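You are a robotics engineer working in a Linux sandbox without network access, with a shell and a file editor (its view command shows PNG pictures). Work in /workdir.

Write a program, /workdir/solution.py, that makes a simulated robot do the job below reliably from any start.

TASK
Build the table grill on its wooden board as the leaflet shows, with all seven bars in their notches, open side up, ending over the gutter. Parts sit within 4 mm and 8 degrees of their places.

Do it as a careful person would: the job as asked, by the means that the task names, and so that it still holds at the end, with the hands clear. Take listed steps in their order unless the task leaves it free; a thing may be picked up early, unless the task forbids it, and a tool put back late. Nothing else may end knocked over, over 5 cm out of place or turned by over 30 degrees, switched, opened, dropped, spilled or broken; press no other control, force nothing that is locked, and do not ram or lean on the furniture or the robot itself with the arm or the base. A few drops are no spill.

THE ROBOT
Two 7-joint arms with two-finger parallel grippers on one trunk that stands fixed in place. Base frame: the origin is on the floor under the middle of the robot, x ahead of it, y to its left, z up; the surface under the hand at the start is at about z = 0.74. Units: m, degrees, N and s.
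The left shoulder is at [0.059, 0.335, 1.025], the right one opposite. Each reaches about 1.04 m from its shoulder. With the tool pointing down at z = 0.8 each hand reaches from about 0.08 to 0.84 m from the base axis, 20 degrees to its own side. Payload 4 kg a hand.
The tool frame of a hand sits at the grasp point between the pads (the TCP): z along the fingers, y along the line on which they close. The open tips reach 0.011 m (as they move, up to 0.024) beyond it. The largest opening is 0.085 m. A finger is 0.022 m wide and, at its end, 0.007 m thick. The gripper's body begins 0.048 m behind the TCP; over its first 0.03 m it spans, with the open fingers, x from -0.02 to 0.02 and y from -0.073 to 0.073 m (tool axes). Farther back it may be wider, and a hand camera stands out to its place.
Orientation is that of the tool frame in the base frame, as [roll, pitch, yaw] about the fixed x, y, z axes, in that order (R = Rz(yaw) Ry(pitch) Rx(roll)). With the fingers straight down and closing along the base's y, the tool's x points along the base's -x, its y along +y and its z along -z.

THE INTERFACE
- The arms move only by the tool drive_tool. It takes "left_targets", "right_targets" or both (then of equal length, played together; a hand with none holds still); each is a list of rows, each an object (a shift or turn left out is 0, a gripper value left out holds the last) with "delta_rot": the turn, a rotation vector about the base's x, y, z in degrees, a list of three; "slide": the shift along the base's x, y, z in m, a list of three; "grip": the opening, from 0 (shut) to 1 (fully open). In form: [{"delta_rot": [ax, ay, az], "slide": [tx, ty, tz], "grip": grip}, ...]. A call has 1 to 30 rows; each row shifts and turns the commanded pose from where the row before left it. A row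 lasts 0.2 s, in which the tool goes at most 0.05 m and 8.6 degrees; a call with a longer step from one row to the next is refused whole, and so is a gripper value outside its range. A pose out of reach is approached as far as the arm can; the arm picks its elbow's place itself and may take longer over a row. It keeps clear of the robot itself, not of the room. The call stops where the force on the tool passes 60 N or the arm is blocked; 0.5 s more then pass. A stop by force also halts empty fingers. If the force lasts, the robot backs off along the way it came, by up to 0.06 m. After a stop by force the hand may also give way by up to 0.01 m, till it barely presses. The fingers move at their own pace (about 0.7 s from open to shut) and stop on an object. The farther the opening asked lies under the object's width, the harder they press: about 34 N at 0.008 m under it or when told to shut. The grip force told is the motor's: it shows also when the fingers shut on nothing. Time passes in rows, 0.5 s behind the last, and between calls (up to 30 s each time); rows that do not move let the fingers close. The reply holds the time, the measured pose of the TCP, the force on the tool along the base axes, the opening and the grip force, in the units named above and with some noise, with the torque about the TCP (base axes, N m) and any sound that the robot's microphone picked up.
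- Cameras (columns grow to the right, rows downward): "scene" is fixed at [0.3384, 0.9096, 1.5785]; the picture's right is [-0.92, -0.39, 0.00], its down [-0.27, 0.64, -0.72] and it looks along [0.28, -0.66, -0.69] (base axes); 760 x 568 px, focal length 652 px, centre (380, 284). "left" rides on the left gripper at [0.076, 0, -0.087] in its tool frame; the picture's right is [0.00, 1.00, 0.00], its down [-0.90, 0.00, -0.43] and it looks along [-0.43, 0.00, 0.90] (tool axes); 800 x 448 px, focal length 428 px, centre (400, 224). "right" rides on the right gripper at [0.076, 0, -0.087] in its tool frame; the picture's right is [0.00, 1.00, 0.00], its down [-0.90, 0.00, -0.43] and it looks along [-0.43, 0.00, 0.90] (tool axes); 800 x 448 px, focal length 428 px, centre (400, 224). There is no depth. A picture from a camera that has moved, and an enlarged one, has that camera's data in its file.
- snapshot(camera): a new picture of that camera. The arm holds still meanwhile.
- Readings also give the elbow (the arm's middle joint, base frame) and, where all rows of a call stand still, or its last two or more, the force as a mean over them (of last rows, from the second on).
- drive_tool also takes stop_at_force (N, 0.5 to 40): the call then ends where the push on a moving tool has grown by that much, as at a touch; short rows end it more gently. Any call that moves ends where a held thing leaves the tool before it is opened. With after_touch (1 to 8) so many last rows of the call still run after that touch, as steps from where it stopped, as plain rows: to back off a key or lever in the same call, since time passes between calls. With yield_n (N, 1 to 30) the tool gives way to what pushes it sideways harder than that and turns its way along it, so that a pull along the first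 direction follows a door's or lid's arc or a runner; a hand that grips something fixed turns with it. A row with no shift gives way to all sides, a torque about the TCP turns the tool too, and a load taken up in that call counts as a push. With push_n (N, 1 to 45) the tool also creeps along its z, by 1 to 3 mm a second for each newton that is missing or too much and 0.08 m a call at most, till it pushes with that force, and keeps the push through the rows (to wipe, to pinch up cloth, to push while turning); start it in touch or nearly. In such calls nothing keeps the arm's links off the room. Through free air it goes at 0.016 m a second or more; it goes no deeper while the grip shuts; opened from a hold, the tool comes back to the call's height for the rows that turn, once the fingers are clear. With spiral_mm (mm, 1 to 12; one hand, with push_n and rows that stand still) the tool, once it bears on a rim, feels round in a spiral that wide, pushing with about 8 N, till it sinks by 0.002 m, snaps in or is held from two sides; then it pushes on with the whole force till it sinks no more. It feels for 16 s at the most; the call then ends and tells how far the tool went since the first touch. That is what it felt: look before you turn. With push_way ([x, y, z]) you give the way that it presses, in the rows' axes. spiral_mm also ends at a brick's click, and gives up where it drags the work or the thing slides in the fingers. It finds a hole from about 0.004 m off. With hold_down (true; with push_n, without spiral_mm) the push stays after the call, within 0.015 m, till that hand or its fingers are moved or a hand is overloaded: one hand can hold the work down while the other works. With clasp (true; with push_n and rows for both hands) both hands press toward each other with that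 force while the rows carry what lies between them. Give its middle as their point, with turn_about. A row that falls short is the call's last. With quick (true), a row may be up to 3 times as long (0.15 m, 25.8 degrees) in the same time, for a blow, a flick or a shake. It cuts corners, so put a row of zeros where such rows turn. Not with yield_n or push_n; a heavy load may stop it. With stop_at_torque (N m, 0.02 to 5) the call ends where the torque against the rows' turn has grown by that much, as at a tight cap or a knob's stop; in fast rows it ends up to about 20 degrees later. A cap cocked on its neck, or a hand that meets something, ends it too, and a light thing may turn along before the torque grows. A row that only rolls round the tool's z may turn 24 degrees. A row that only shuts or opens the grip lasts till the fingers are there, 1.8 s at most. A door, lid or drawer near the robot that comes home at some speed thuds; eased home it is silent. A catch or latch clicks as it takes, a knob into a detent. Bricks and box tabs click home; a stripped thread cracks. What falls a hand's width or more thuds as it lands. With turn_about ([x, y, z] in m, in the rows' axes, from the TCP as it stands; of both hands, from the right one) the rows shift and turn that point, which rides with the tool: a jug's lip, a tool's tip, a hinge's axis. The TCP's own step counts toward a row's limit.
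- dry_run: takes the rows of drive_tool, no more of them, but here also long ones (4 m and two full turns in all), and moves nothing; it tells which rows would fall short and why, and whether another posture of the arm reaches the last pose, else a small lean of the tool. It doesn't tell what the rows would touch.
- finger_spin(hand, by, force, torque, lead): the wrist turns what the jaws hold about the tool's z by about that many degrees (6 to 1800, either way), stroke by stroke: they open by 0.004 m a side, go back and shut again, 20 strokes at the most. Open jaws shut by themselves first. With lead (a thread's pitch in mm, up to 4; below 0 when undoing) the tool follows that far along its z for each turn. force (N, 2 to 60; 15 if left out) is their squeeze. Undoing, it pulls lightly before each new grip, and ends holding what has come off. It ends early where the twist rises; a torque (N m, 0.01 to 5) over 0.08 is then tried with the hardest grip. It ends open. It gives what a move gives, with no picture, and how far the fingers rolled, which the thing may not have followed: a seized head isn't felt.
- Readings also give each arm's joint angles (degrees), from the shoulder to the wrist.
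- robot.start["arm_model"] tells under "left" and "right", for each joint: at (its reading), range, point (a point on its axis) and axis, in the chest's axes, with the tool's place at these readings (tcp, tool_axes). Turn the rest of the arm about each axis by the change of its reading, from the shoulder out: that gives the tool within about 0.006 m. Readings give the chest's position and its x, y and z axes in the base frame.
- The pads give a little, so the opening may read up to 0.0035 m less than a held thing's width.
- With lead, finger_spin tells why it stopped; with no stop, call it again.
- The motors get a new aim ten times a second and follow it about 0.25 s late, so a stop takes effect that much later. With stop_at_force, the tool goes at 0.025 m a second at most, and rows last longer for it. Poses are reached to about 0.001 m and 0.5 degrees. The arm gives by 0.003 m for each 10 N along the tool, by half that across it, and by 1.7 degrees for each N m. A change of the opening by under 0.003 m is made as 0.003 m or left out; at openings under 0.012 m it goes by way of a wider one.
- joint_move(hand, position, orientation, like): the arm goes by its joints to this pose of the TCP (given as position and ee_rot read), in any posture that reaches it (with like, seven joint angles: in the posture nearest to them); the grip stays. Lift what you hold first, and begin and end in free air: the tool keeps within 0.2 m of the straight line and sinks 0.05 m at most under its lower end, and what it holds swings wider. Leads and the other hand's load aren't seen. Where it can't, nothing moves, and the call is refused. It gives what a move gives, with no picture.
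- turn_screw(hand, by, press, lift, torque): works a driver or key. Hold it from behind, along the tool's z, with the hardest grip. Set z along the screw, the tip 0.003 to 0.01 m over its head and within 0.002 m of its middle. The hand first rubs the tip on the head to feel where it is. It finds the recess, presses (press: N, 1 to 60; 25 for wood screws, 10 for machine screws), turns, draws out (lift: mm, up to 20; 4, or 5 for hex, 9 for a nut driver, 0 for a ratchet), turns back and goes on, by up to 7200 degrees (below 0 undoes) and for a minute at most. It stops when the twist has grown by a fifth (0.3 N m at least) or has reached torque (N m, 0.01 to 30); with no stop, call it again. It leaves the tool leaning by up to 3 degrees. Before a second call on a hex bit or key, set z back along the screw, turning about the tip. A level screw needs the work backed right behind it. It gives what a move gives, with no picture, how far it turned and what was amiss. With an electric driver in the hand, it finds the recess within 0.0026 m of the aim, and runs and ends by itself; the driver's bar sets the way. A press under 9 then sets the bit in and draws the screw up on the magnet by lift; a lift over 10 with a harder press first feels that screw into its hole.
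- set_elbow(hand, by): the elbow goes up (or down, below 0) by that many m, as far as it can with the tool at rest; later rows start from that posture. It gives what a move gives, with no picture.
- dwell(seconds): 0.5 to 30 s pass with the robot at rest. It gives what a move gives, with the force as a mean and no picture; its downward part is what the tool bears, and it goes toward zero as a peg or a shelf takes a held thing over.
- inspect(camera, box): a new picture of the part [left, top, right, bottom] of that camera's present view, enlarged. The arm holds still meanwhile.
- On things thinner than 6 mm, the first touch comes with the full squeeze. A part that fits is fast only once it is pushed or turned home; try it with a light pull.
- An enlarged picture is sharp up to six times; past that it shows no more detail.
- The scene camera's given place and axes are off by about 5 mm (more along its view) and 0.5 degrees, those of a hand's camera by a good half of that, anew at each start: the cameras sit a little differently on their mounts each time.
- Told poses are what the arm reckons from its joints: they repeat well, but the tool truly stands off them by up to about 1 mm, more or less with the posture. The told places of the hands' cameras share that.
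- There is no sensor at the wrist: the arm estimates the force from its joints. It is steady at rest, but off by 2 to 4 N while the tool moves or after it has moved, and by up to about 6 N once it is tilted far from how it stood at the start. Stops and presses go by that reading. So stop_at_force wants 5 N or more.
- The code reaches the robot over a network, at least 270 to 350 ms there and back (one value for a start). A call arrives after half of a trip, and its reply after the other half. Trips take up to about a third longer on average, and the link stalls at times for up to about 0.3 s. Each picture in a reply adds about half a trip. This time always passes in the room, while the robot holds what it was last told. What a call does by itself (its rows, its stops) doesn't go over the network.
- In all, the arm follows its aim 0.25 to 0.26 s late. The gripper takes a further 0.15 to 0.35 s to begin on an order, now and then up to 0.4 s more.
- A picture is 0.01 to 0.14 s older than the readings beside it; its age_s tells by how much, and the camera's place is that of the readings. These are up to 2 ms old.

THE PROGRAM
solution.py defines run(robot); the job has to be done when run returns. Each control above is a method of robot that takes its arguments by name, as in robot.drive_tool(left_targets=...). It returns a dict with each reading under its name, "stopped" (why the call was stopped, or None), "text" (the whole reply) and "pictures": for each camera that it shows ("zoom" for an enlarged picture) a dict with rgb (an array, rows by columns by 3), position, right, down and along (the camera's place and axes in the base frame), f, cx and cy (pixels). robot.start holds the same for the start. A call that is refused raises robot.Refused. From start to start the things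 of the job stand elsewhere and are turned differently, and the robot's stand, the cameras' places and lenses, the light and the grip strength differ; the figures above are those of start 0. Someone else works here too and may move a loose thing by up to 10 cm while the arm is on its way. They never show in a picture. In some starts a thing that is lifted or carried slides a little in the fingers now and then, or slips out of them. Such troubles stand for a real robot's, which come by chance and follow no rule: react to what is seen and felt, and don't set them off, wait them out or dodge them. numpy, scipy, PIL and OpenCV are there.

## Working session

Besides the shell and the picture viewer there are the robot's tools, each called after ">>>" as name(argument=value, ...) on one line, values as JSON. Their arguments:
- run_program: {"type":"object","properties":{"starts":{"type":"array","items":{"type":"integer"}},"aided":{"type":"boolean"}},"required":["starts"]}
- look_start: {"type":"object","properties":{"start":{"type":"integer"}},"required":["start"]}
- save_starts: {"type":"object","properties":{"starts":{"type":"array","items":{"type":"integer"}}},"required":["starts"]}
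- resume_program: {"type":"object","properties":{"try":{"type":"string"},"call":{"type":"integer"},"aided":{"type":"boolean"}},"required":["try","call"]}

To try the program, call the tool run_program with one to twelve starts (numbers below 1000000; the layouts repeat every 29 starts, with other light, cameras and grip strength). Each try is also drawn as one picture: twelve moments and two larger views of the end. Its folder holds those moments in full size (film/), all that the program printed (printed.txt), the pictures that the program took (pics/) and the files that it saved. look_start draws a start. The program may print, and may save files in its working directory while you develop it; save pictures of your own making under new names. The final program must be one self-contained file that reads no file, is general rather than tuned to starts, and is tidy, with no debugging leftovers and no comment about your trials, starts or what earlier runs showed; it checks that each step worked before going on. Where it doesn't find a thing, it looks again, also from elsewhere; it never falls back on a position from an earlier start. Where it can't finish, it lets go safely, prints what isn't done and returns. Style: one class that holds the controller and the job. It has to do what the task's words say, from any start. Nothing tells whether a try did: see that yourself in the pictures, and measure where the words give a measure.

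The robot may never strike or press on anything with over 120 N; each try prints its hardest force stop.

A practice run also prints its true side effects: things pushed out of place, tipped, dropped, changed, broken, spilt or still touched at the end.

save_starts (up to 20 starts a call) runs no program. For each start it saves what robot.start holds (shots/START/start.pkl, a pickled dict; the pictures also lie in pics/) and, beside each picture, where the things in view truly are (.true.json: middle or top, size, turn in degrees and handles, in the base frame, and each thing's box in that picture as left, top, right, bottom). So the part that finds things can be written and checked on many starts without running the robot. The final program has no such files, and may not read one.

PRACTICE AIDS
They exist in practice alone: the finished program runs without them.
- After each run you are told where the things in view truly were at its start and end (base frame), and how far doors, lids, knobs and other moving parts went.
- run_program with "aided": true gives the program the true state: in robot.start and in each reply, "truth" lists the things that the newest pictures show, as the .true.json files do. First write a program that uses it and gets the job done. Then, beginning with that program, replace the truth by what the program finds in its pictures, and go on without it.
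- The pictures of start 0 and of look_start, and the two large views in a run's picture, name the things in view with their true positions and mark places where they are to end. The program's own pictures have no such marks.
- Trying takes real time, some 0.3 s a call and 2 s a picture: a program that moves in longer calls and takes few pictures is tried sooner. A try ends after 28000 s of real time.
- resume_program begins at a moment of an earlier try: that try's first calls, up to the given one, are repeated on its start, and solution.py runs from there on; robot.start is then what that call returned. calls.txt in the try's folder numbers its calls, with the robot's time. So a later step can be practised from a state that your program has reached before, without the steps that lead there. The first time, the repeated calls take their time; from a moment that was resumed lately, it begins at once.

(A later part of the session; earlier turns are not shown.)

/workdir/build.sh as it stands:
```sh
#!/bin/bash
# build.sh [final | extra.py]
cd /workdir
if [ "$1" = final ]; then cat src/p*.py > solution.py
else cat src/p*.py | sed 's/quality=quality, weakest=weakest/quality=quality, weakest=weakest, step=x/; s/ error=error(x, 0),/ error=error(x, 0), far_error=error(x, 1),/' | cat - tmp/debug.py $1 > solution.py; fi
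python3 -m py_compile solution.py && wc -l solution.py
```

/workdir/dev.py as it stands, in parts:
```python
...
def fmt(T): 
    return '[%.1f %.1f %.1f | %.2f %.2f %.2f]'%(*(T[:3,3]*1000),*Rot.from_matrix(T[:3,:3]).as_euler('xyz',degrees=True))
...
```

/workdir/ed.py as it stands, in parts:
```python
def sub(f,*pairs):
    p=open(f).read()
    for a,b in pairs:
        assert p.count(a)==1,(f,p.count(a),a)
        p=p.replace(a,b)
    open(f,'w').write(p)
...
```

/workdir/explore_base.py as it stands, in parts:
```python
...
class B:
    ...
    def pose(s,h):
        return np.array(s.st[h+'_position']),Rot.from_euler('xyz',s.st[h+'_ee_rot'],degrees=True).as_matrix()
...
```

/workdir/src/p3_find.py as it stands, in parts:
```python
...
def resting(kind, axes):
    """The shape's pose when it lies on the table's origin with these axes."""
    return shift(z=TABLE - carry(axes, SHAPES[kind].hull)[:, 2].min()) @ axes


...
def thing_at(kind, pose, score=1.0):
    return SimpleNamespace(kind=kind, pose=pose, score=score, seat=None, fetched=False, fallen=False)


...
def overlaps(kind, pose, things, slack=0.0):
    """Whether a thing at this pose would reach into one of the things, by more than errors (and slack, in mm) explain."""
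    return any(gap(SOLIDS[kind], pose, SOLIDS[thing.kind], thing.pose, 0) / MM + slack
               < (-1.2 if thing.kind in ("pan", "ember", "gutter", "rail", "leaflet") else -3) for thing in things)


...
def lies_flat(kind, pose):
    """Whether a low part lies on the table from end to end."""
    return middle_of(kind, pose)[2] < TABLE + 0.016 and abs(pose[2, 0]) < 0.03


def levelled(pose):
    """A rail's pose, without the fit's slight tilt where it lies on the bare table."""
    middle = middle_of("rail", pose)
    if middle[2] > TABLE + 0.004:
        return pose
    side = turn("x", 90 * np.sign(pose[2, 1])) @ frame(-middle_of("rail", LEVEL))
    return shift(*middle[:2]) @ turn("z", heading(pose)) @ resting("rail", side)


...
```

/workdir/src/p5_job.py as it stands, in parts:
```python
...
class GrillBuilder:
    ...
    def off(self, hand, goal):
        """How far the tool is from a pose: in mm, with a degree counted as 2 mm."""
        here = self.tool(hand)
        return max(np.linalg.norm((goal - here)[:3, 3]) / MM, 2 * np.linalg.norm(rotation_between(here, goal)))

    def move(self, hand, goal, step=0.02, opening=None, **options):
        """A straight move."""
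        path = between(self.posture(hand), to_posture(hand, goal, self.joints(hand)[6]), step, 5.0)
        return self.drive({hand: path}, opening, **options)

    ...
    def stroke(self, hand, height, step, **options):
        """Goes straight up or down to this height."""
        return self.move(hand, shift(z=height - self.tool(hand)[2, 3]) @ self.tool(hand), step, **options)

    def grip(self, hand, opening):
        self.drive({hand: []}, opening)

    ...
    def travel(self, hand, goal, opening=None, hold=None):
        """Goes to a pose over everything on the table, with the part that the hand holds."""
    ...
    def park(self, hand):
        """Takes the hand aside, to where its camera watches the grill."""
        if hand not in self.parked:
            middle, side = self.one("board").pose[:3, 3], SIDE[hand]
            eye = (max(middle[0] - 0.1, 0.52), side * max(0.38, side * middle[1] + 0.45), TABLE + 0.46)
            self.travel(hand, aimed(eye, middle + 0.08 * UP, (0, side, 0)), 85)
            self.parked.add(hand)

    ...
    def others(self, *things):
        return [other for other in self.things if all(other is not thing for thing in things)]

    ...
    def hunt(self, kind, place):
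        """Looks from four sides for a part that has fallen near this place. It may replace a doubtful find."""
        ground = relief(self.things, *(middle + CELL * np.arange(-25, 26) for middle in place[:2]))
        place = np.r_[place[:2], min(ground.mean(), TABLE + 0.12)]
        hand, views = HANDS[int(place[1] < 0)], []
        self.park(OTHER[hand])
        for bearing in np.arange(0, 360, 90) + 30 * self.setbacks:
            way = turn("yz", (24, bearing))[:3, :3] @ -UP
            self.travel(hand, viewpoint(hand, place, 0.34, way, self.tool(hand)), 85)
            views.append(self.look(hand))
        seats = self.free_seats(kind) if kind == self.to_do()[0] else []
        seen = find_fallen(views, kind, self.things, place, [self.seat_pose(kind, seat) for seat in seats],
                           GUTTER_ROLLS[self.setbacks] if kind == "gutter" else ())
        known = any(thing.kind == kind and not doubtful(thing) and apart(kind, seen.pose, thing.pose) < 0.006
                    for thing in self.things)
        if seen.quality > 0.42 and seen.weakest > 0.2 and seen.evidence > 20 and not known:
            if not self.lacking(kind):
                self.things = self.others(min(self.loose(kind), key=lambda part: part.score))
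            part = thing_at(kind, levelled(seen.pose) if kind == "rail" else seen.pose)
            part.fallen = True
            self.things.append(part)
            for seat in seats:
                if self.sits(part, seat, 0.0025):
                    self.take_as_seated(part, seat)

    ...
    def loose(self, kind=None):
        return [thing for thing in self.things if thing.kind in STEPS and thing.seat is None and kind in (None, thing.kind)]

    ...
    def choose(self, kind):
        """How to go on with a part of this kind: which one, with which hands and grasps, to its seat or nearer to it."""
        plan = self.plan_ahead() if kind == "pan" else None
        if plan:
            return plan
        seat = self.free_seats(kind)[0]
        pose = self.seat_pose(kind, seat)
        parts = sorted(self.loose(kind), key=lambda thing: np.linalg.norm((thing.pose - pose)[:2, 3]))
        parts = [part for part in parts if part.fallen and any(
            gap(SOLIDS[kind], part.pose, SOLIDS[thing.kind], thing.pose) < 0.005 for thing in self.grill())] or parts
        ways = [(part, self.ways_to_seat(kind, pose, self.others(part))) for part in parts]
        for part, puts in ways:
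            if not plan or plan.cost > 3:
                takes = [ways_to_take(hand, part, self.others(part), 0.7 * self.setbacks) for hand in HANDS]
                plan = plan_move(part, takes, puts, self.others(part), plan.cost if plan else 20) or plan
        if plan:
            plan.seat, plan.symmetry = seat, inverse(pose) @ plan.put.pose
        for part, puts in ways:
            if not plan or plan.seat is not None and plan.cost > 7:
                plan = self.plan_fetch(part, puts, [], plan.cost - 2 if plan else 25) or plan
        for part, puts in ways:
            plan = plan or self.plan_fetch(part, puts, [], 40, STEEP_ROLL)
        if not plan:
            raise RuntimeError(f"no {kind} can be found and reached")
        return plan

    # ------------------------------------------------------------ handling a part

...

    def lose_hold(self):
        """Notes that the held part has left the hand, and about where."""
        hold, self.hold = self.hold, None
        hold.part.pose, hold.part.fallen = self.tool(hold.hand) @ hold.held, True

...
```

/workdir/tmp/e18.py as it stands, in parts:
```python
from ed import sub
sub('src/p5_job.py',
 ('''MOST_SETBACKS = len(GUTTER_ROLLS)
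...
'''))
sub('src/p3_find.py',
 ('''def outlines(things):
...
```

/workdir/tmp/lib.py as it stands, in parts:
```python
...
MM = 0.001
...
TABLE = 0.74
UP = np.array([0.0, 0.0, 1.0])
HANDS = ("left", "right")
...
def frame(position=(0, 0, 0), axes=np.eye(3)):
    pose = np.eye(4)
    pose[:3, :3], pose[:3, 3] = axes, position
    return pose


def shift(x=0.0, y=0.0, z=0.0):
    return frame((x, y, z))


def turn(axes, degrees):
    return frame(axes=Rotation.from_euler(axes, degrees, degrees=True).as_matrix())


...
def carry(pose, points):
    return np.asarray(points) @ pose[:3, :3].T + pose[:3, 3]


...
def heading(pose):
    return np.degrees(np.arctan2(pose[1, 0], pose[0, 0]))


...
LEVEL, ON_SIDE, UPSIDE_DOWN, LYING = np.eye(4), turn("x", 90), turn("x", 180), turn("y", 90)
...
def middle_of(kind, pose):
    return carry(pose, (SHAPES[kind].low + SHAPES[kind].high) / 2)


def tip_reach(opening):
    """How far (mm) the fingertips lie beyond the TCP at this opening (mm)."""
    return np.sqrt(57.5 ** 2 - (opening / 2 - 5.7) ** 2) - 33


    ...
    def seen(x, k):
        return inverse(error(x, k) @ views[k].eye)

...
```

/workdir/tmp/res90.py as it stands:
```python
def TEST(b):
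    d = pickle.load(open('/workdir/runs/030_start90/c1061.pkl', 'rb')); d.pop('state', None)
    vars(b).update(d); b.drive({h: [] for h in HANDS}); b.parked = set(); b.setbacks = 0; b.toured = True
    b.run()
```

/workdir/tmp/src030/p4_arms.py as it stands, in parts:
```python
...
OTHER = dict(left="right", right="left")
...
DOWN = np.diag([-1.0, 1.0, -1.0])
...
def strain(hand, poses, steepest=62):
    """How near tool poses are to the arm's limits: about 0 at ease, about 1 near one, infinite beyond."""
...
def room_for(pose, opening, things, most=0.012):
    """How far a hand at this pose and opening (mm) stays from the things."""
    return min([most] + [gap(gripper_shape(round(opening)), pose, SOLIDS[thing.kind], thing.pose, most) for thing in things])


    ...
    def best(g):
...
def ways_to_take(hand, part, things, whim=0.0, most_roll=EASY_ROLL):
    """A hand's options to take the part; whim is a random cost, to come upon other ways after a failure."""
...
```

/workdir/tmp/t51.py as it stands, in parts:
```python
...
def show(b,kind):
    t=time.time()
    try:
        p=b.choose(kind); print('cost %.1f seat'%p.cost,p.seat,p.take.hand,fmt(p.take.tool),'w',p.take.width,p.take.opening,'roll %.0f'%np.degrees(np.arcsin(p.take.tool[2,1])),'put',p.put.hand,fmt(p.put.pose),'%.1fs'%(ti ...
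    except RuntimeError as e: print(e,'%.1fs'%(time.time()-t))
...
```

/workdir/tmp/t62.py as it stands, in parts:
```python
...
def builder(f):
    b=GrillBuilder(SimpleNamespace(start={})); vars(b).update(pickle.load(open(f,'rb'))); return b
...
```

```bash
cd /workdir; ./lg 031 90 1060 1270 200 | head -70; ls runs/031_start90 | head -40
```

```text
1062.4 drive l [532.6 337.3 1150.5|164.1 22.9 83.7] w 85.2 F [ 2.1 0.8 -1.5] 
1062.4 drive r [668.5 -366.6 961.4|-163.6 -6.9 -21.9] w 85.2 F [-0.6 0. -2. ] 
1062.4 BACK_OFF
1062.4 SURVEY
1066.3 drive l [590.1 420.4 1054.9|-179.8 -0.2 0] n14 err (0.1 0.4 -0.1|0.2 -0.2 0) w 85.2 F [ 1.4 1.2 -0.7] q [-1 32 17 62 -9 87 16] 
1066.3 drive r [589.9 -139.7 1055.3|179.8 -0.2 -0.2] n8 err (-0.1 0.3 0.3|-0.2 -0.2 -0.2) w 85.2 F [-0.5 -0.7 -1.1] 
1070 drive l [719.9 419.7 1055.6|179.7 -31.9 0.1] n5 err (-0.1 -0.3 0.6|-0.3 0.1 -0.1) w 85.2 F [ 2.1 3.5 -0.3] 
1070 drive r [719.8 -120.1 1054.6|180 -31.7 0.3] n5 err (-0.2 -0.1 -0.4|0 0.3 0.3) w 85.2 F [-2.2 -0.3 -0.4] 
1074.6 drive l [719.9 138.8 1054.6|180 -32.2 0.1] n8 err (-0.1 -1.2 -0.4|0 -0.2 0.1) w 85.2 F [2.8 2. 0.5] 
1074.6 drive r [720.4 -420.2 1054.8|179.9 -31.8 -0.1] n9 err (0.4 -0.2 -0.2|-0.1 0.2 -0.2) w 85.2 F [-0.7 -0.7 -1.5] q [ -8 28 4 76 -10 45 16] 
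1078.2 drive l [590.3 140.3 1055.4|-179.9 -0.1 0] n5 err (0.3 0.3 0.4|0.1 -0.1 0) w 85.2 F [2.8 1.8 0. ] 
1078.2 drive r [589.6 -420 1055.2|-179.9 -0.5 -0.1] n5 err (-0.4 0 0.2|0.1 -0.5 -0.1) w 85.2 F [ 0.5 -0.1 -2.1] 
1078.2 HUNT
1078.2 PARK
1084.2 drive l [533.1 338.5 1151.8|164 22.7 83.6] n14 err (0.5 1.1 -0.2|-0.1 -0.1 -0.1) w 85.2 F [1.5 2.7 0. ] q [ 6 16 34 77 -36 88 -59] 
1086.7 drive r [715 -293.3 965.1|179.9 -1.1 -0.2] n6 err (0.6 0 0.1|-0.1 0.3 -0.2) w 85.2 F [-1.7 0.7 -2.1] 
1089.9 drive r [623.9 -217.5 959.9|160.9 -10 43.7] n7 err (-1.1 0.2 -0.1|0.2 -0.2 0.3) w 85.2 F [-0.2 -1.6 -1.3] 
1094.1 drive r [582.1 -274.1 963.3|167.2 -4.6 121.3] n12 err (0.3 -0.8 0.3|0 -0.2 0.2) w 85.2 F [-0.1 -0.7 -1.4] q [-18 30 -28 88 5 56 113] 
1100.7 drive r [626 -370.3 960.6|-160.8 -9.4 -43.6] n24 err (1 -1.3 0.6|0.3 0.2 -0.2) w 85.2 F [-1.3 -1. -2. ] q [ -2 27 13 92 -24 46 -15] 
1100.7 HUNT#1 rail ev 902 q 0.83 w 0.81 [667.4 -295.1 741.6|89.2 -0.1 -96.5] TRUE(0 0 0 h-1) around [ 649.84 -293.34 743.24] cpu 7.2
1100.7 PLAN rail cost 5.7 seat 1 part [667.4 -295.1 742|90 0 -96.5] take right [638.7 -391.5 764.7|-180 0 83.5] 35 55 put left [572.2 -8.7 868.4|180 0 -89.6] 16 meet [630.6 0.4 933.6|44.5 0.1 -168] he
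1100.7 PICK
1100.7 PARK
1123 drive r [643.8 -323.3 941|-179.9 -25.6 80] n18 err (-0.8 0.6 0.2|0.2 0.1 0) w 85.2 F [-2.3 -1.9 -1.2] q [-24 44 -22 69 -11 68 92] 
1125.5 drive r [638.6 -391.6 834.6|-180 0 83.7] n4 err (-0.1 -0.1 -0.1|0 0 0.2) w 55.2 F [-1.3 0.1 -0.2] 
1125.5 fit#2 rail q 0.90 w 0.88 (0.2 -0.3 0|0 0 0) [667.5 -295.4 742|90 0 -96.5] TRUE(-0 0 0 h0)
1127.5 drive r [638.5 -391.5 834.7|180 -0.1 83.7] w 55.2 F [-1.2 0. -0.1] 
1130 drive r [638.5 -391.3 804|180 -0.1 83.7] n7 err (-0.4 0.5 -0.7|0.1 0 0.2) w 55.2 F [-0.1 -0.2 -1. ] 10 
1132.7 drive r [640 -392.4 765.1|179.9 0.4 83.2] n8 err (1.1 -0.6 0.4|-0.4 -0.1 -0.3) w 55.2 F [ 0.3 0.9 -0.3] 10 
1133.9 drive r [638.8 -391.8 765.3|-179.9 -0.1 83.2] n1 err (-0.1 0 0.2|0.1 0.1 0) w 55.2 F [ 0.3 0.3 -0.6] 
1135.6 drive r [638.6 -391.8 765.3|-179.8 -0.1 83.2] w 34.8 F [ 0.3 0. -0.9] 
1137.5 drive r [638.5 -391.6 795.5|-179.9 -0.1 83.2] n4 err (-0.1 0.2 0.2|0 -0.1 0) w 34.8 F [-1.5 -1.1 -3.8] 
1137.5 HAND_OVER
1142.4 TROUBLE in drive : the fingers are empty
1142.4 BACK_OFF
1144.8 drive r [614.3 -307 1010.1|-173.7 -8.7 66.3] n7 err (-0.1 -0.3 0.6|0 0 0) w 0 F [ 0.7 -0.2 -2.4] 
1144.8 SURVEY
1148.7 drive l [590 420.2 1055.2|-180 0.1 0] n13 err (0 0.2 0.2|0 0.1 0) w 85.2 F [1.7 1.8 0.7] q [ 1 33 21 61 -11 88 17] 
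1148.7 drive r [589.8 -139.8 1054.3|-179.9 -0.1 0] n10 err (-0.2 0.2 -0.7|0.1 -0.1 0) w 85.2 F [ 0.8 -0.3 -1.4] q [ 22 36 6 54 -4 90 -17] 
1152.3 drive l [719.4 420.9 1055.6|-179.9 -32 -0.1] n5 err (-0.6 0.9 0.6|0.1 0 0) w 85.2 F [2.6 2.5 0.3] 
1152.3 drive r [720.2 -119.5 1054.8|179.8 -31.6 -0.2] n5 err (0.2 0.5 -0.2|-0.2 0.4 -0.3) w 85.2 F [-0.6 -0.5 -2.2] 
1157.3 drive l [721.3 138.9 1054.3|-179.9 -32 -0.2] n9 err (1.3 -1.1 -0.7|0.1 0 -0.1) w 85.2 F [ 1.2 1. -0.1] q [ 36 33 28 70 -8 48 -13] 
1157.3 drive r [720.9 -421.8 1055.3|-179.8 -32.1 -0.1] n9 err (0.9 -1.8 0.3|0.2 -0.1 0) w 85.2 F [-0.7 -0.3 -2.2] q [-10 28 1 76 -9 44 15] 
1161.8 drive l [589.4 139.9 1055.2|180 0 0.2] n5 err (-0.6 -0.1 0.2|0 0 0.2) w 85.2 F [2.6 0. 0.9] 
1161.8 drive r [589.1 -418.5 1054.8|179.9 0 0.2] n5 err (-0.9 1.5 -0.2|-0.1 0 0.2) w 85.2 F [-0.2 -0.5 -1.7] 
1161.8 HUNT
1161.8 PARK
1167.8 drive l [532.1 338.1 1151.1|164.2 22.7 83.9] n13 err (-0.5 1 -0.9|-0.1 0.1 0.1) w 85.2 F [1.4 1.3 0.2] q [ 10 16 40 77 -38 89 -58] 
1171.4 drive r [706.6 -176.2 964.9|175.6 -1.9 20.2] n9 err (0.4 -0.9 1.4|0 -0.1 0.1) w 85.2 F [-0.5 -0.4 -2.6] q [15 53 1 37 4 87 5] 
1175.7 drive r [598.2 -160.1 959.2|164.1 -7 81.9] n9 err (-0.3 1.1 -1.2|0 0.2 -0.1) w 85.2 F [-1.3 0.3 -1.6] q [ 7 28 -16 90 13 46 53] 
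1178.5 drive r [596.7 -263.8 960.9|172.2 -35.4 64.2] n5 err (-0.1 -0.1 0.7|-0.3 -0.2 -0.4) w 85.2 F [ 0.5 0.7 -0.3] 
1182.9 drive r [670.9 -285.2 959.7|-163.5 -7.3 -22] n13 err (0.4 0.7 -0.7|0.3 -0.4 0.1) w 85.2 F [-1.2 0.8 -1.3] q [ -2 36 2 74 -17 58 -10] 
1182.9 HUNT#3 rail ev 835 q 0.81 w 0.76 [633.5 -336.3 742.6|78.3 0 86] TRUE(0 -1 -0 h1) around [ 652.83 -212.97 742.01] cpu 7.4
1182.9 HUNT
1182.9 PARK
1204 drive r [631.5 4.6 1045.9|177.6 -13.7 20.6] n9 err (-0.5 -0.4 0.5|-0.2 -0.2 0) w 85.2 F [-0.5 0.4 -2.2] q [ 33 42 0 47 5 78 -13] 
1207.6 drive r [565.9 42.4 1033.6|163.9 -7.2 81.8] n9 err (0.6 -0.9 0|0.2 0 -0.2) w 85.2 F [-0.4 -1.3 -1.8] q [ 34 34 -12 65 16 66 34] 
1211.2 drive r [548.1 -28.8 1033.9|164.1 -6.6 142] n9 err (0.5 0.9 0.3|-0.4 -0.2 0) w 85.2 F [-0.8 0.4 -3. ] q [ 5 33 -35 72 8 67 105] 
1217.8 drive r [636.9 -82.5 1033.6|-164 -6.9 -22] n24 err (-0.4 -1 0|0 0.1 0) w 85.2 F [-1.3 0.7 -1. ] q [ 22 33 5 65 -11 66 -36] 
1217.8 HUNT#4 bar ev -10 q 0.56 w 0.38 [705.5 59.4 766.8|-93.3 3 90.7] TRUE(-277 -180 -18 h-9) around [619.61 -8.54 815.26] cpu 11.2
1217.8 TROUBLE in survey : a part is missing
1217.8 BACK_OFF
1217.8 SURVEY
1233.7 drive l [539.1 509.8 1055.1|179.9 -0.1 0.1] n14 err (-0.9 -0.2 0.1|-0.1 -0.1 0.1) w 85.2 F [4.4 1.2 0.8] q [ -4 29 29 68 -14 86 32] 
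1233.7 drive r [539.6 -50.2 1054.4|-179.9 -0.2 -0.1] n4 err (-0.4 -0.2 -0.6|0.1 -0.2 -0.1) w 85.2 F [-1.1 -0.3 -1.4] 
1237.2 drive l [670 510 1054.8|-179.8 -31.9 -0.1] n5 err (0 0 -0.2|0.2 0.1 0) w 85.2 F [ 2.2 2.3 -0.4] 
1237.2 drive r [670.1 -29.1 1055|-179.9 -32.2 0.1] n5 err (0.1 0.9 0|0.1 -0.2 0.2) w 85.2 F [-1.5 -0.5 -1.9] 
1241.7 drive l [670.7 230 1054.3|179.9 -32.2 0.1] n9 err (0.7 0 -0.7|-0.1 -0.2 0) w 85.2 F [1.6 2.7 0.1] q [ 34 24 32 87 -12 41 -1] 
1241.7 drive r [670.5 -330 1055.3|179.8 -31.8 -0.2] n9 err (0.5 0 0.3|-0.2 0.2 -0.3) w 85.2 F [-0.8 -0.5 -2.7] q [ 2 21 2 88 -1 40 1] 
1245.3 drive l [539.6 230 1055.6|179.9 -0.1 -0.2] n5 err (-0.4 0 0.6|-0.1 -0.1 -0.2) w 85.2 F [0.9 1.9 0.8] 
c1100.pkl
c1264.pkl
c1357.pkl
c1448.pkl
c1532.pkl
c1618.pkl
c1710.pkl
c1808.pkl
c1866.pkl
c1930.pkl
c1986.pkl
calls.txt
f001_0.jpg
f001_1.jpg
f001_2.jpg
f001_3.jpg
f002_0.jpg
f002_1.jpg
f003_0.jpg
f003_1.jpg
f003_2.jpg
f003_3.jpg
f004_0.jpg
f004_1.jpg
f004_2.jpg
f004_3.jpg
f005_0.jpg
f005_1.jpg
f005_2.jpg
f005_3.jpg
f006_0.jpg
f006_1.jpg
f006_2.jpg
f006_3.jpg
f007_0.jpg
f007_1.jpg
f007_2.jpg
f007_3.jpg
f008_0.jpg
f008_1.jpg
```

```bash
cd /workdir; cat mont.py | head -20; ./py mont.py 031_start90 3; ./lg 031 90 1245 1460 200 | grep -v drive | head -30
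```

```text
import sys
from tools import *
d=sorted(glob.glob('/workdir/runs/*'+sys.argv[1]+'*'))[-1]
scale=float(os.environ.get('S',1)); ims=[]
for n in sys.argv[2:]:
    for f in sorted(glob.glob(f'{d}/f{int(n):03d}_*.jpg')): ims.append(np.array(Image.open(f)))
montage(ims,2,'/workdir/tmp/m1.png',scale)
1245.3 HUNT
1245.3 PARK
1264.9 HUNT#5 rail ev 1033 q 0.71 w 0.64 [633.6 -336.3 742.1|78.1 0.2 86] TRUE(0 -0 0 h0) around [ 650.55 -337.49 743.31] cpu 6.7
1264.9 TROUBLE in choose : no rail can be found and reached
1264.9 BACK_OFF
1264.9 SURVEY
1302.6 HUNT
1302.6 PARK
1324.1 HUNT#6 rail ev 1080 q 0.73 w 0.64 [633.6 -336.3 742.8|78.1 0 86.1] TRUE(0 -1 -0 h1) around [ 650.65 -337.51 743.23] cpu 7.3
1324.1 HUNT
1324.1 PARK
1357.5 HUNT#7 bar ev -102 q 0.34 w 0.15 [580.4 -4.6 825|116.9 2.8 90.8] TRUE(-167 -116 -73 h-11) around [619.34 -8.51 815.15] cpu 13.7
1357.5 TROUBLE in choose : no rail can be found and reached
1357.5 BACK_OFF
1357.5 SURVEY
1395.9 HUNT
1395.9 PARK
1415.4 HUNT#8 rail ev 947 q 0.71 w 0.62 [633.8 -336.6 742.5|77.7 0.1 86] TRUE(0 -0 -0 h0) around [ 650.67 -337.48 743.33] cpu 6.8
1415.4 HUNT
1415.4 PARK
1448.2 HUNT#9 bar ev 71 q 0.41 w 0.10 [700.9 64.9 785.4|160 -4.2 90.6] TRUE(-283 -186 -30 h-15) around [619.69 -8.39 815.3 ] cpu 11.2
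1448.2 TROUBLE in choose : no rail can be found and reached
1448.2 BACK_OFF
1448.2 SURVEY
```

View /workdir/tmp/m1.png

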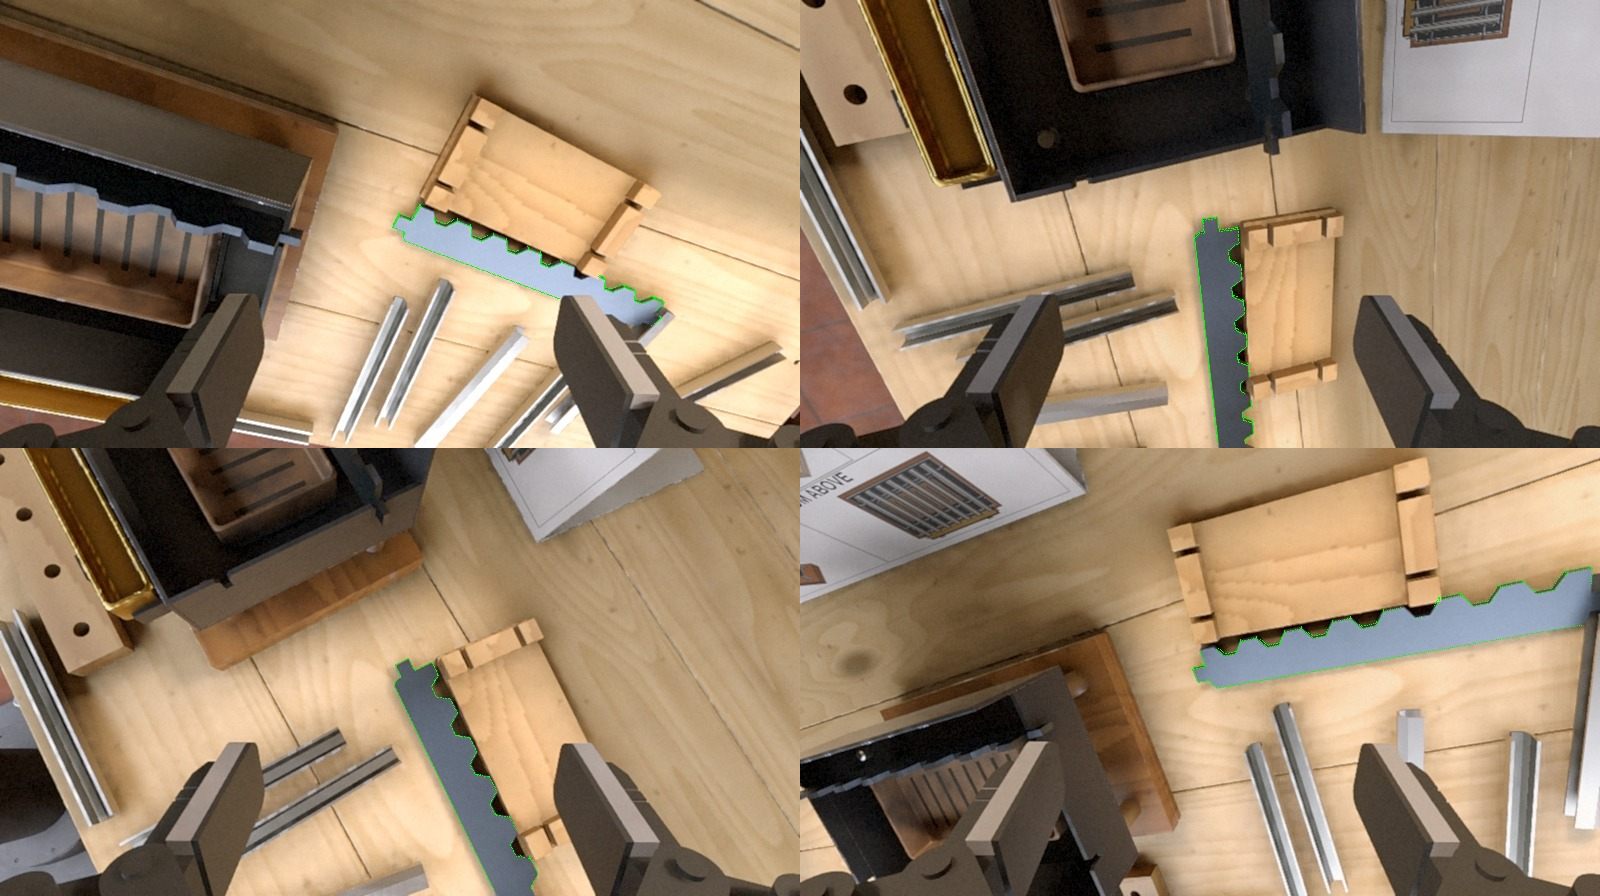

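```bash
cd /workdir; grep " thing bar" runs/031_start90/log.txt | cut -c1-90 | head -32; grep " thing bar" runs/030_start90/log.txt | cut -c1-90 | grep "\[4[12]" ; grep -n "PLAN\|DROP\|TROUBLE" runs/030_start90/log.txt | cut -c1-150 | head -30
```

```text
1100.7     thing bar [415.4 -123.5 740.0|0.0 0.0 89.6] None 0.52
1100.7     thing bar [479.7 -395.6 740.0|0.0 0.0 168.8] None 0.39
1100.7     thing bar [505.3 -232.0 740.0|0.0 0.0 178.9] None 0.38
1100.7     thing bar [515.0 -319.7 740.0|0.0 0.0 167.5] None 0.38
1100.7     thing bar [533.7 -264.7 740.0|0.0 0.0 0.1] None 0.37
1100.7     thing bar [566.9 -454.0 740.0|0.0 0.0 172.5] None 0.33
1100.7     thing bar [576.9 -563.6 740.0|0.0 0.0 144.7] None 0.24
1264.9     thing bar [417.9 -120.2 740.0|0.0 0.0 87.8] None 0.47
1264.9     thing bar [505.3 -231.9 740.0|0.0 0.0 -1.1] None 0.33
1264.9     thing bar [479.6 -396.0 740.0|0.0 0.0 169.2] None 0.32
1264.9     thing bar [533.7 -264.7 740.0|0.0 0.0 0.1] None 0.32
1264.9     thing bar [552.1 -448.5 740.0|0.0 0.0 167.9] None 0.28
1264.9     thing bar [510.5 -333.9 740.0|0.0 0.0 169.6] None 0.28
1264.9     thing bar [578.2 -562.5 740.0|0.0 0.0 142.4] None 0.22
1357.5     thing bar [416.9 -120.9 740.0|0.0 0.0 89.9] None 0.47
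1357.5     thing bar [479.8 -395.8 740.0|0.0 0.0 168.9] None 0.37
1357.5     thing bar [505.4 -231.9 740.0|0.0 0.0 178.9] None 0.34
1357.5     thing bar [533.6 -264.5 740.0|0.0 0.0 0.5] None 0.31
1357.5     thing bar [510.8 -332.3 740.0|0.0 0.0 166.5] None 0.26
1357.5     thing bar [582.1 -557.3 740.0|0.0 0.0 143.0] None 0.24
1448.2     thing bar [420.4 -120.2 740.0|0.0 0.0 89.6] None 0.51
1448.2     thing bar [479.7 -395.7 740.0|0.0 0.0 168.9] None 0.39
1448.2     thing bar [505.4 -232.0 740.0|0.0 0.0 178.8] None 0.37
1448.2     thing bar [510.5 -333.5 740.0|0.0 0.0 168.0] None 0.35
1448.2     thing bar [533.7 -264.7 740.0|0.0 0.0 -0.0] None 0.35
1448.2     thing bar [578.4 -564.1 740.0|0.0 0.0 145.0] None 0.23
1532.0     thing bar [415.8 -121.4 740.0|0.0 0.0 89.5] None 0.46
1532.0     thing bar [505.5 -231.9 740.0|0.0 0.0 178.8] None 0.38
1532.0     thing bar [480.1 -395.8 740.0|0.0 0.0 168.8] None 0.38
1532.0     thing bar [533.9 -264.6 740.0|0.0 0.0 0.3] None 0.35
1532.0     thing bar [510.8 -333.5 740.0|0.0 0.0 168.0] None 0.35
1532.0     thing bar [579.2 -564.6 740.0|0.0 0.0 144.4] None 0.23
 619.9     thing bar [420.6 -120.0 740.0|0.0 0.0 89.5] None 0.52
 748.1     thing bar [415.4 -122.2 740.0|0.0 0.0 89.7] None 0.51
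 878.7     thing bar [415.3 -118.6 740.0|0.0 0.0 89.6] None 0.49
 954.9     thing bar [416.5 -120.6 740.0|0.0 0.0 89.7] None 0.46
1061.4     thing bar [420.3 -120.4 740.0|0.0 0.0 89.5] None 0.49
1118.7     thing bar [416.6 -120.3 740.0|0.0 0.0 89.8] None 0.48
1181.8     thing bar [416.3 -120.5 740.0|0.0 0.0 89.9] None 0.45
1239.9     thing bar [415.3 -118.5 740.0|0.0 0.0 89.7] None 0.52
1297.5     thing bar [415.3 -123.4 740.0|0.0 0.0 89.8] None 0.52
1358.6     thing bar [418.4 -119.9 740.0|0.0 0.0 87.8] None 0.50
1415.1     thing bar [416.7 -120.8 740.0|0.0 0.0 90.5] None 0.40
1472.7     thing bar [415.5 -117.4 740.0|0.0 0.0 89.7] None 0.52
1528.7     thing bar [415.1 -123.7 740.0|0.0 0.0 89.5] None 0.47
1582.2     thing bar [412.6 -120.3 740.0|0.0 0.0 89.8] None 0.48
1643.8     thing bar [420.5 -120.2 740.0|0.0 0.0 89.8] None 0.44
34:  21.9  PLAN leg cost 0.1 seat 3 part [473.2 -115.0 772.0|0.0 0.0 0.2] take right [473.2 -116.8 790.2|180.0 -10.0 90.2] 19 39 put right [678.5 -114
75:  96.9  PLAN leg cost 0.0 seat 1 part [684.5 215.6 772.0|0.0 0.0 -0.2] take left [684.5 215.6 790.4|180.0 0.0 -75.2] 19 39 put left [678.1 96.9 802
92: 127.4    TEST DROP leg [682.8 185.8 832.8|-0.1 0.0 108.8] 3 6
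95: 132.1     TROUBLE in drive : the fingers are empty
136: 168.4  PLAN leg cost 0.1 seat 1 part [683.1 185.9 771.6|0.3 0.3 0.0] take left [683.2 185.8 790.0|-179.6 0.1 30.0] 19 39 put left [678.0 96.6 802
165: 221.1  PLAN leg cost 0.1 seat 2 part [500.5 13.2 772.0|0.0 0.0 0.0] take right [498.7 13.2 790.2|180.0 -10.0 0.0] 19 39 put right [559.9 -116.6 8
207: 285.5  PLAN leg cost 0.0 seat 0 part [493.1 129.6 772.0|0.0 0.0 -0.0] take left [493.1 129.6 790.4|-180.0 0.0 -90.0] 19 39 put left [559.0 95.6 8
221: 314.2    TEST DROP leg [493.2 129.0 817.0|-0.3 -0.1 89.7] 1 7
224: 319.0     TROUBLE in drive : the fingers are empty
265: 354.4  PLAN leg cost 0.1 seat 0 part [493.7 129.4 772.5|-0.1 0.4 -0.0] take left [495.3 130.3 790.7|-179.9 10.3 30.0] 19 39 put left [558.8 93.6 
293: 405.4  PLAN gutter cost 2.5 seat None part [760.8 -31.2 740.0|0.0 0.0 100.5] take left [747.3 -22.8 773.5|180.0 30.0 100.5] 2.5 10.5 put left [56
311: 448.9  PLAN bar cost 0.7 seat None part [559.9 -181.7 740.0|0.0 0.0 -178.6] take right [559.9 -181.7 770.0|180.0 0.0 1.4] 16 29 put right [420.0 
330: 498.8  PLAN pan cost 1.0 seat 0 part [777.5 411.3 740.0|0.0 0.0 95.6] take left [699.2 403.5 814.3|180.0 -20.0 95.6] 3 23 put left [697.8 -8.1 87
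359: 556.3  PLAN ember cost 0.8 seat 0 part [603.5 343.6 740.0|0.0 0.0 73.1] take left [564.8 355.3 776.3|-180.0 0.0 -106.9] 3 23 put left [579.9 -9.1
372: 578.4    TEST DROP ember [605.8 310.7 890.1|0.3 0.1 74.3] 6 18
375: 582.9     TROUBLE in drive : the fingers are empty
416: 619.9  PLAN ember cost 0.9 seat 0 part [602.3 312.0 740.8|-0.0 0.1 74.3] take left [563.3 322.9 777.1|-180.0 -0.1 -105.7] 3 23 put left [579.6 -8
452: 685.0  PLAN gutter cost 2.1 seat 0 part [549.2 210.3 740.0|0.0 0.0 164.4] take left [533.8 202.4 775.0|180.0 20.0 -15.6] 2.5 15.5 put left [514.2
465: 706.8    TEST DROP gutter [550.1 210.9 855.7|-0.3 -0.1 165.1] 4 21
468: 711.2     TROUBLE in drive : the fingers are empty
509: 748.1  PLAN gutter cost 2.3 seat 0 part [553.4 219.2 739.8|-0.6 -0.2 168.7] take left [538.6 209.8 774.8|-179.3 20.2 -11.1] 2.5 15.5 put left [51
537: 802.1  PLAN rail cost 2.3 seat 0 part [685.1 -299.0 748.0|0.0 0.0 83.6] take right [684.6 -303.2 794.0|180.0 -10.0 83.6] 4 24 put right [665.1 -1
553: 834.4    TEST DROP rail [685.2 -299.6 800.0|0.2 -0.1 -96.7] 1 18
556: 838.6     TROUBLE in drive : the fingers are empty
597: 878.7  PLAN rail cost 2.5 seat 0 part [684.6 -299.4 748.0|0.3 0.2 83.3] take right [684.8 -299.3 788.4|-179.7 0.2 83.3] 4 24 put right [665.2 -8.
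610: 915.0     TROUBLE in drive : the fingers are empty
652: 954.9  PLAN rail cost 2.3 seat 0 part [733.1 -304.9 748.0|0.0 0.0 83.7] take right [732.7 -309.1 794.0|-180.0 -10.0 83.7] 4 24 put right [665.0 -
678:1012.7   TROUBLE in choose : no rail can be found and reached
720:1061.4   TROUBLE in choose : no rail can be found and reached
760:1118.7   TROUBLE in choose : no rail can be found and reached
```

```bash
cd /workdir; sed -n 1,84p src/p4_arms.py; sed -n 166,214p src/p1_shapes.py; grep -n "^[0-9]* 126[0-9]\." runs/031_start90/calls.txt
```

```text
# ---------------------------------------------------------------- the arms' reach

SIDE = dict(left=1, right=-1)
OTHER = dict(left="right", right="left")
SHOULDER = {hand: np.array([0.059, 0.335 * side, 1.025]) for hand, side in SIDE.items()}
UPPER_ARM, FOREARM, WRIST, SPAN = 0.4208, 0.3143, 0.3095, 0.722
DOWN = np.diag([-1.0, 1.0, -1.0])
MOUNT = frame((0.076, 0, -0.087), np.array([(0, 1, 0), (-0.903, 0, -0.42964), (-0.42964, 0, 0.903)]).T)


def wrist_of(hand, poses):
    """Where the wrist stands, seen from the shoulder."""
    return poses[..., :3, 3] - WRIST * poses[..., :3, 2] - SHOULDER[hand]


def yaw_of(hand, poses):
    """The yaw in the middle of the last joint's range, and how far the tool is turned from it."""
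    x, z = poses[..., :3, 0], poses[..., :3, 2]
    level = x + x[..., 2:] / (1.0001 - z[..., 2:]) * z
    wrist = wrist_of(hand, poses)
    middle = np.degrees(np.arctan2(wrist[..., 1], wrist[..., 0])) - 20 * SIDE[hand] + 180
    return middle, (np.degrees(np.arctan2(-level[..., 1], -level[..., 0])) - middle + 180) % 360 - 180


def strain(hand, poses, steepest=62):
    """How near tool poses are to the arm's limits: about 0 at ease, about 1 near one, infinite beyond."""
    wrist = wrist_of(hand, poses)
    span, way = np.linalg.norm(wrist, axis=-1, keepdims=True), unit(wrist)
    along = (UPPER_ARM ** 2 - FOREARM ** 2 + span ** 2) / (2 * span)
    elbow = along * way + np.sqrt(np.maximum(UPPER_ARM ** 2 - along ** 2, 0)) * unit(UP - way[..., 2:] * way)
    bend = np.degrees(np.arccos((unit(wrist - elbow) * poses[..., :3, 2]).sum(-1).clip(-1, 1)))
    shoulder = np.degrees(np.arctan2((elbow[..., :2] * unit(wrist[..., :2])).sum(-1), elbow[..., 2]))
    lean = np.degrees(np.arccos(-poses[..., 2, 2].clip(-1, 1)))
    across = -SIDE[hand] * poses[..., 1, 3]
    shares = np.array([(span[..., 0] - 0.68) / (SPAN - 0.68), (0.35 - span[..., 0]) / 0.06, (bend - 95) / 18, (35 - bend) / 22,
                       (25 - shoulder) / 18, lean / steepest, (np.abs(yaw_of(hand, poses)[1]) - 90) / 58, across / 0.2]).clip(0)
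    return np.where(shares.max(0) > 1, np.inf, (shares ** 2).sum(0))


def to_posture(hand, pose, last_joint=0.0):
    """A tool pose as its position, its lean (two angles) and its yaw, counted as the last joint turns."""
    way = pose[:3, 2]
    lean = unit((way[1], -way[0], 0)) * np.degrees(np.arccos(np.clip(-way[2], -1, 1)))
    middle, yaw = yaw_of(hand, pose)
    return np.r_[pose[:3, 3], lean[:2], middle + yaw + 360 * np.round((-SIDE[hand] * last_joint - yaw) / 360)]


def from_posture(posture):
    return twist(np.r_[posture[:3], np.radians(posture[3:5]), 0]) @ turn("z", posture[5]) @ frame(axes=DOWN)


def between(start, end, step=0.04, angle=7.0):
    """The poses of a straight move between two postures, from the first step to the end."""
    way = end - start
    count = int(np.ceil(max(np.linalg.norm(way[:3]) / step, np.linalg.norm(way[3:]) / angle, 1e-6)))
    return [from_posture(start + way * k / count) for k in range(1, count + 1)]


def within_reach(hand, pose):
    """The pose, drawn level towards the shoulder as far as the arm needs."""
    wrist = wrist_of(hand, pose)
    excess = np.linalg.norm(wrist[:2]) - np.sqrt(SPAN ** 2 - wrist[2] ** 2)
    return shift(*-max(excess, 0) * unit(wrist[:2])) @ pose


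def aimed(eye, target, side):
    """The tool pose that points the hand's camera from eye at target, with the camera on this side of the hand."""
    along = unit(np.subtract(target, eye))
    right = unit(np.cross(along, side))
    return frame(eye, np.c_[right, np.cross(along, right), along]) @ inverse(MOUNT)


SIGHTS = np.array([aimed((0, 0, 0), turn("yz", (slant, bearing))[:3, :3] @ -UP, turn("z", side)[:3, 0]) for slant in (0, 12, 24, 36)
                   for bearing in range(0, 360, 30 if slant else 360) for side in range(0, 360, 20)])


def viewpoint(hand, target, distance, way, near):
    """An easy tool pose, turned much as the pose near, whose camera looks at the target about along this way."""
    poses, along = SIGHTS.copy(), (SIGHTS @ MOUNT)[:, :3, 2]
    poses[:, :3, 3] += target - distance * along
    costs = (np.minimum(3 * strain(hand, poses), 12 + 30 * np.linalg.norm(wrist_of(hand, poses), axis=1))
             + 30 * (1 - along @ unit(way)) + np.abs(yaw_of(hand, poses)[1] - yaw_of(hand, near)[1]) / 100)
def middle_of(kind, pose):
    return carry(pose, (SHAPES[kind].low + SHAPES[kind].high) / 2)


def tip_reach(opening):
    """How far (mm) the fingertips lie beyond the TCP at this opening (mm)."""
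    return np.sqrt(57.5 ** 2 - (opening / 2 - 5.7) ** 2) - 33


@lru_cache(None)
def gripper_shape(opening, whole=True):
    """The room that a hand (or only its fingers) takes at this opening (mm), in its tool frame."""
    y, tip = opening / 2, tip_reach(opening)
    knuckle = prism([(y + 2, tip - 6), (y + 10, tip - 6), (y + 13, tip - 10), (y + 31.5, tip - 48), (y + 2, tip - 48)],
                    0, -8, 8)
    swing = 0.8 * (1 - opening / 85) - 0.12
    joint = np.array([30.6 + 31.7 * np.cos(swing), -83.6 + 31.7 * np.sin(swing)])
    links = prism([(y + 2, tip - 38), (y + 14, tip - 38), (y + 31.5, tip - 48), joint + (5, 5), joint + (7, -2), joint + (3, -7),
                   (36, -92), (8, -92), (8, -70)], 0, -14, 14)
    inner = prism([(y + 2, tip - 38), (y + 14, tip - 38), (y + 14, tip - 48), (24, -80), (8, -80), (8, -70)], 0, -20, 20)
    body = [box(-36, 36, -42, 42, -100, -70), box(-59, -30, -18, 18, -122, -82), box(36, 98, -24, 24, -116, -82),
            box(30, 78, -46, 46, -200, -134), np.vstack([ring(50, -100, count=8), ring(50, -350, count=8)])]
    return make_shape(mirrored([box(-11, 11, y, y + 8, tip - 37.5, tip), knuckle, links, inner], 1) + body * whole, pitch=4.0)


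@lru_cache(None)
def pads_shape(opening):
    """The two finger pads as the hand's camera sees them, and what hides them in part."""
    y, tip = opening / 2 + 0.1, tip_reach(opening)
    outline = [(11, tip - 37.2)] + [(7 + 4 * np.cos(a), tip - 4 + 4 * np.sin(a)) for a in np.linspace(0, np.pi / 2, 5)]
    plate = prism(outline + [(-x, z) for x, z in outline], 1, y, y + 6.6)
    backs = [np.array([(11, a, tip - 37.2), (11, b, tip - 37.2), (11, b, tip - 4), (11, a, tip - 4)])
             for a, b in ((y + 1.45, y + 6.6), (-y - 6.6, -y - 1.45))]
    cover = [box(-7, 7, y + 1.5, y + 13, tip - 50, tip - 6), box(-20, 20, y + 1, y + 32, tip - 60, tip - 38.5)]
    return make_shape(mirrored([plate], 1), backs, 1.0), make_shape(mirrored(cover, 1), pitch=9.0)


def gap(shape, pose, other, place, most=0.03):
    """About how far two shapes stand apart (below 0 where they overlap), but no more than most."""
    least = most
    for a, b, relative in ((shape, other, inverse(place) @ pose), (other, shape, inverse(pose) @ place)):
        hull = carry(relative, a.hull)
        if (hull.min(0) > b.high + least).any() or (hull.max(0) < b.low - least).any():
            return least
        points = carry(relative, a.probes)
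        points = points[((points > b.low - most) & (points < b.high + most)).all(1)]
        if len(points):
            least = min(least, depth_outside(b.planes, points).min())
    return least
591:591 1260.6 s drive_tool
592:592 1260.9 s snapshot
593:593 1264.9 s drive_tool
594:594 1265.3 s snapshot
```

```bash
cd /workdir; cp tmp/src030/p4_arms.py src/p4_arms.py; cat > tmp/e19.py <<'EOF'
from ed import sub
sub('src/p3_find.py',
 ('''    """A rail's pose, without the fit's slight tilt where it lies on the bare table."""
    middle = middle_of("rail", pose)
    if middle[2] > TABLE + 0.004:
        return pose
    side = turn("x", 90 * np.sign(pose[2, 1])) @ frame(-middle_of("rail", LEVEL))
    return shift(*middle[:2]) @ turn("z", heading(pose)) @ resting("rail", side)
''','''    """The pose in which a rail that lies about so would lie flat on the bare table."""
    side = turn("x", np.copysign(90, pose[2, 1])) @ frame(-middle_of("rail", LEVEL))
    return shift(*middle_of("rail", pose)[:2]) @ turn("z", heading(pose)) @ resting("rail", side)
'''))
sub('src/p5_job.py',
 ('''            part = thing_at(kind, levelled(seen.pose) if kind == "rail" else seen.pose)
''','''            flat = kind == "rail" and middle_of(kind, seen.pose)[2] < TABLE + 0.004
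            part = thing_at(kind, levelled(seen.pose) if flat else seen.pose)
'''),
 ('''        if not plan:
            raise RuntimeError(f"no {kind} can be found and reached")
''','''        if not plan:
            if kind == "rail" and parts and lies_flat(kind, parts[0].pose):
                self.drag(parts[0])
            raise RuntimeError(f"no {kind} can be found and reached")
'''),
 ('''    def lose_hold(self):
''','''    def drag(self, rail):
        """Pulls a flat rail along the table with the shut fingertips, to where it can be gripped."""
        hand, tool, pull = plan_drag(rail, self.others(rail))
        self.park(OTHER[hand])
        self.travel(hand, shift(z=0.04) @ tool, 0)
        rail.fallen = True
        if self.stroke(hand, tool[2, 3] - 0.003, 0.003, stop_at_force=8) and self.off(hand, tool) < 6:
            self.move(hand, pull @ self.tool(hand), 0.002, push_n=12, push_way=[0, 0, -1])
            rail.pose = pull @ rail.pose

    def lose_hold(self):
'''))
s=open('src/p4_arms.py').read()
s=s.rstrip('\n')+'''


def plan_drag(rail, things):
    """A hand, its pose with the shut fingertips on a flat rail, and the pull after which the rail is easiest to grip."""
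    def cost_after(pull):
        there = thing_at("rail", pull @ levelled(rail.pose))
        if any(overlaps("rail", pose, things) for pose in (there.pose, frame(-pull[:3, 3] / 2) @ there.pose)):
            return np.inf
        return min([np.inf] + [ways.best(g).cost for hand in HANDS for ways in [ways_to_take(hand, there, things)]
                               for g in np.flatnonzero(ways.floors < 9)])

    pulls = [(cost_after(pull) + 20 * length, pull) for length in (0.012, 0.024, 0.05, 0.1, 0.16) for bearing in range(0, 360, 30)
             for pull in [shift(*length * turn("z", heading(rail.pose) + bearing)[:2, 0])]]
    cost, pull = min(pulls, key=lambda entry: entry[0])
    tools = [frame(carry(rail.pose, 0.013 * UP)) @ turn("yz", (tilt, yaw)) @ frame(axes=DOWN) @ shift(z=-tip_reach(0) * MM)
             for tilt in range(-45, 46, 15) for yaw in range(0, 360, 15)]
    ways = [(cost + strain(hand, np.array([tool, pull @ tool])).max(), hand, tool) for hand in HANDS for tool in tools]
    for cost, hand, tool in sorted(ways, key=lambda entry: entry[0]):
        if cost < np.inf and min(room_for(each, 0, things) for each in (tool, pull @ tool)) > 0.003:
            return hand, tool, pull
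    raise RuntimeError("the rail cannot be pulled into the open")
'''
open('src/p4_arms.py','w').write(s)
EOF
PYTHONPATH=. python3 tmp/e19.py; ./build.sh; cat > tmp/t70.py <<'EOF'
import sys; sys.path.insert(0,'tmp')
from t62 import *
from t51 import show
for f in ('runs/030_start90/c1061.pkl','runs/031_start90/c1264.pkl','runs/031_start90/c1357.pkl'):
    b=builder(f)
    part=b.loose('rail')[0]; print(fmt(part.pose),fmt(levelled(part.pose)),lies_flat('rail',part.pose)); t=time.time()
    try:
        h,tool,pull=plan_drag(part,b.others(part)); print(h,fmt(tool),fmt(pull),time.time()-t)
        part.pose=pull@levelled(part.pose); show(b,'rail')
    except RuntimeError as e: print(e,time.time()-t)
EOF
./py tmp/t70.py
```

```text
2017 solution.py
[667.2 -295.3 742.0 | 91.26 -0.04 -96.55] [667.2 -295.3 742.0 | 90.00 0.00 -96.55] True
right [645.8 -308.7 758.9 | 180.00 -45.00 60.00] [-19.3 14.3 0.0 | 0.00 0.00 0.00] 2.0367751121520996
cost 5.6 seat 1 right [628.7 -295.4 764.7 | 180.00 0.00 83.45] w 35 55 roll 0 put left [572.3 -9.0 834.0 | 0.00 0.00 90.36] 4.0s
[633.6 -336.3 742.1 | 78.12 0.16 86.02] [633.2 -336.3 742.0 | 90.00 0.00 86.02] True
right [646.3 -337.2 769.0 | 180.00 0.00 -60.00] [-21.9 44.9 0.0 | 0.00 0.00 0.00] 0.8351194858551025
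cost 4.9 seat 1 right [627.6 -309.0 764.7 | -180.00 0.00 -93.98] w 35 55 roll 0 put left [572.6 -8.9 834.0 | 0.00 0.00 90.42] 2.7s
[633.6 -336.3 742.8 | 78.11 0.03 86.06] [633.2 -336.3 742.0 | 90.00 0.00 86.06] True
right [646.3 -337.2 769.7 | 180.00 0.00 -60.00] [-0.8 -12.0 0.0 | 0.00 0.00 0.00] 2.468993663787842
cost 4.8 seat 1 right [646.5 -398.8 764.7 | -180.00 0.00 86.06] w 35 55 roll 0 put left [572.0 -9.1 834.0 | 0.00 0.00 90.58] 0.6s
```

```bash
cd /workdir; cat > tmp/e20.py <<'EOF'
from ed import sub
sub('src/p4_arms.py',
 ('''        if any(overlaps("rail", pose, things) for pose in (there.pose, frame(-pull[:3, 3] / 2) @ there.pose)):
''','''        if overlaps("rail", there.pose, things, -7) or overlaps("rail", frame(-pull[:3, 3] / 2) @ there.pose, things):
'''),
 ('''strain(hand, np.array([tool, pull @ tool])).max(), hand, tool) for hand in HANDS for tool in tools]
''','''strain(hand, np.array([tool, pull @ tool])).max() + 9 * tool[2, 2], hand, tool)
            for hand in HANDS for tool in tools]
'''))
EOF
PYTHONPATH=. python3 tmp/e20.py; ./build.sh; ./py tmp/t70.py; sed -i 's#030_start90/c1061#031_start90/c1264#' tmp/res90.py; ./build.sh tmp/res90.py
```

```text
2018 solution.py
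[667.2 -295.3 742.0 | 91.26 -0.04 -96.55] [667.2 -295.3 742.0 | 90.00 0.00 -96.55] True
the rail cannot be pulled into the open 0.037227630615234375
[633.6 -336.3 742.1 | 78.12 0.16 86.02] [633.2 -336.3 742.0 | 90.00 0.00 86.02] True
the rail cannot be pulled into the open 0.03609061241149902
[633.6 -336.3 742.8 | 78.11 0.03 86.06] [633.2 -336.3 742.0 | 90.00 0.00 86.06] True
the rail cannot be pulled into the open 0.03616023063659668
2022 solution.py
```

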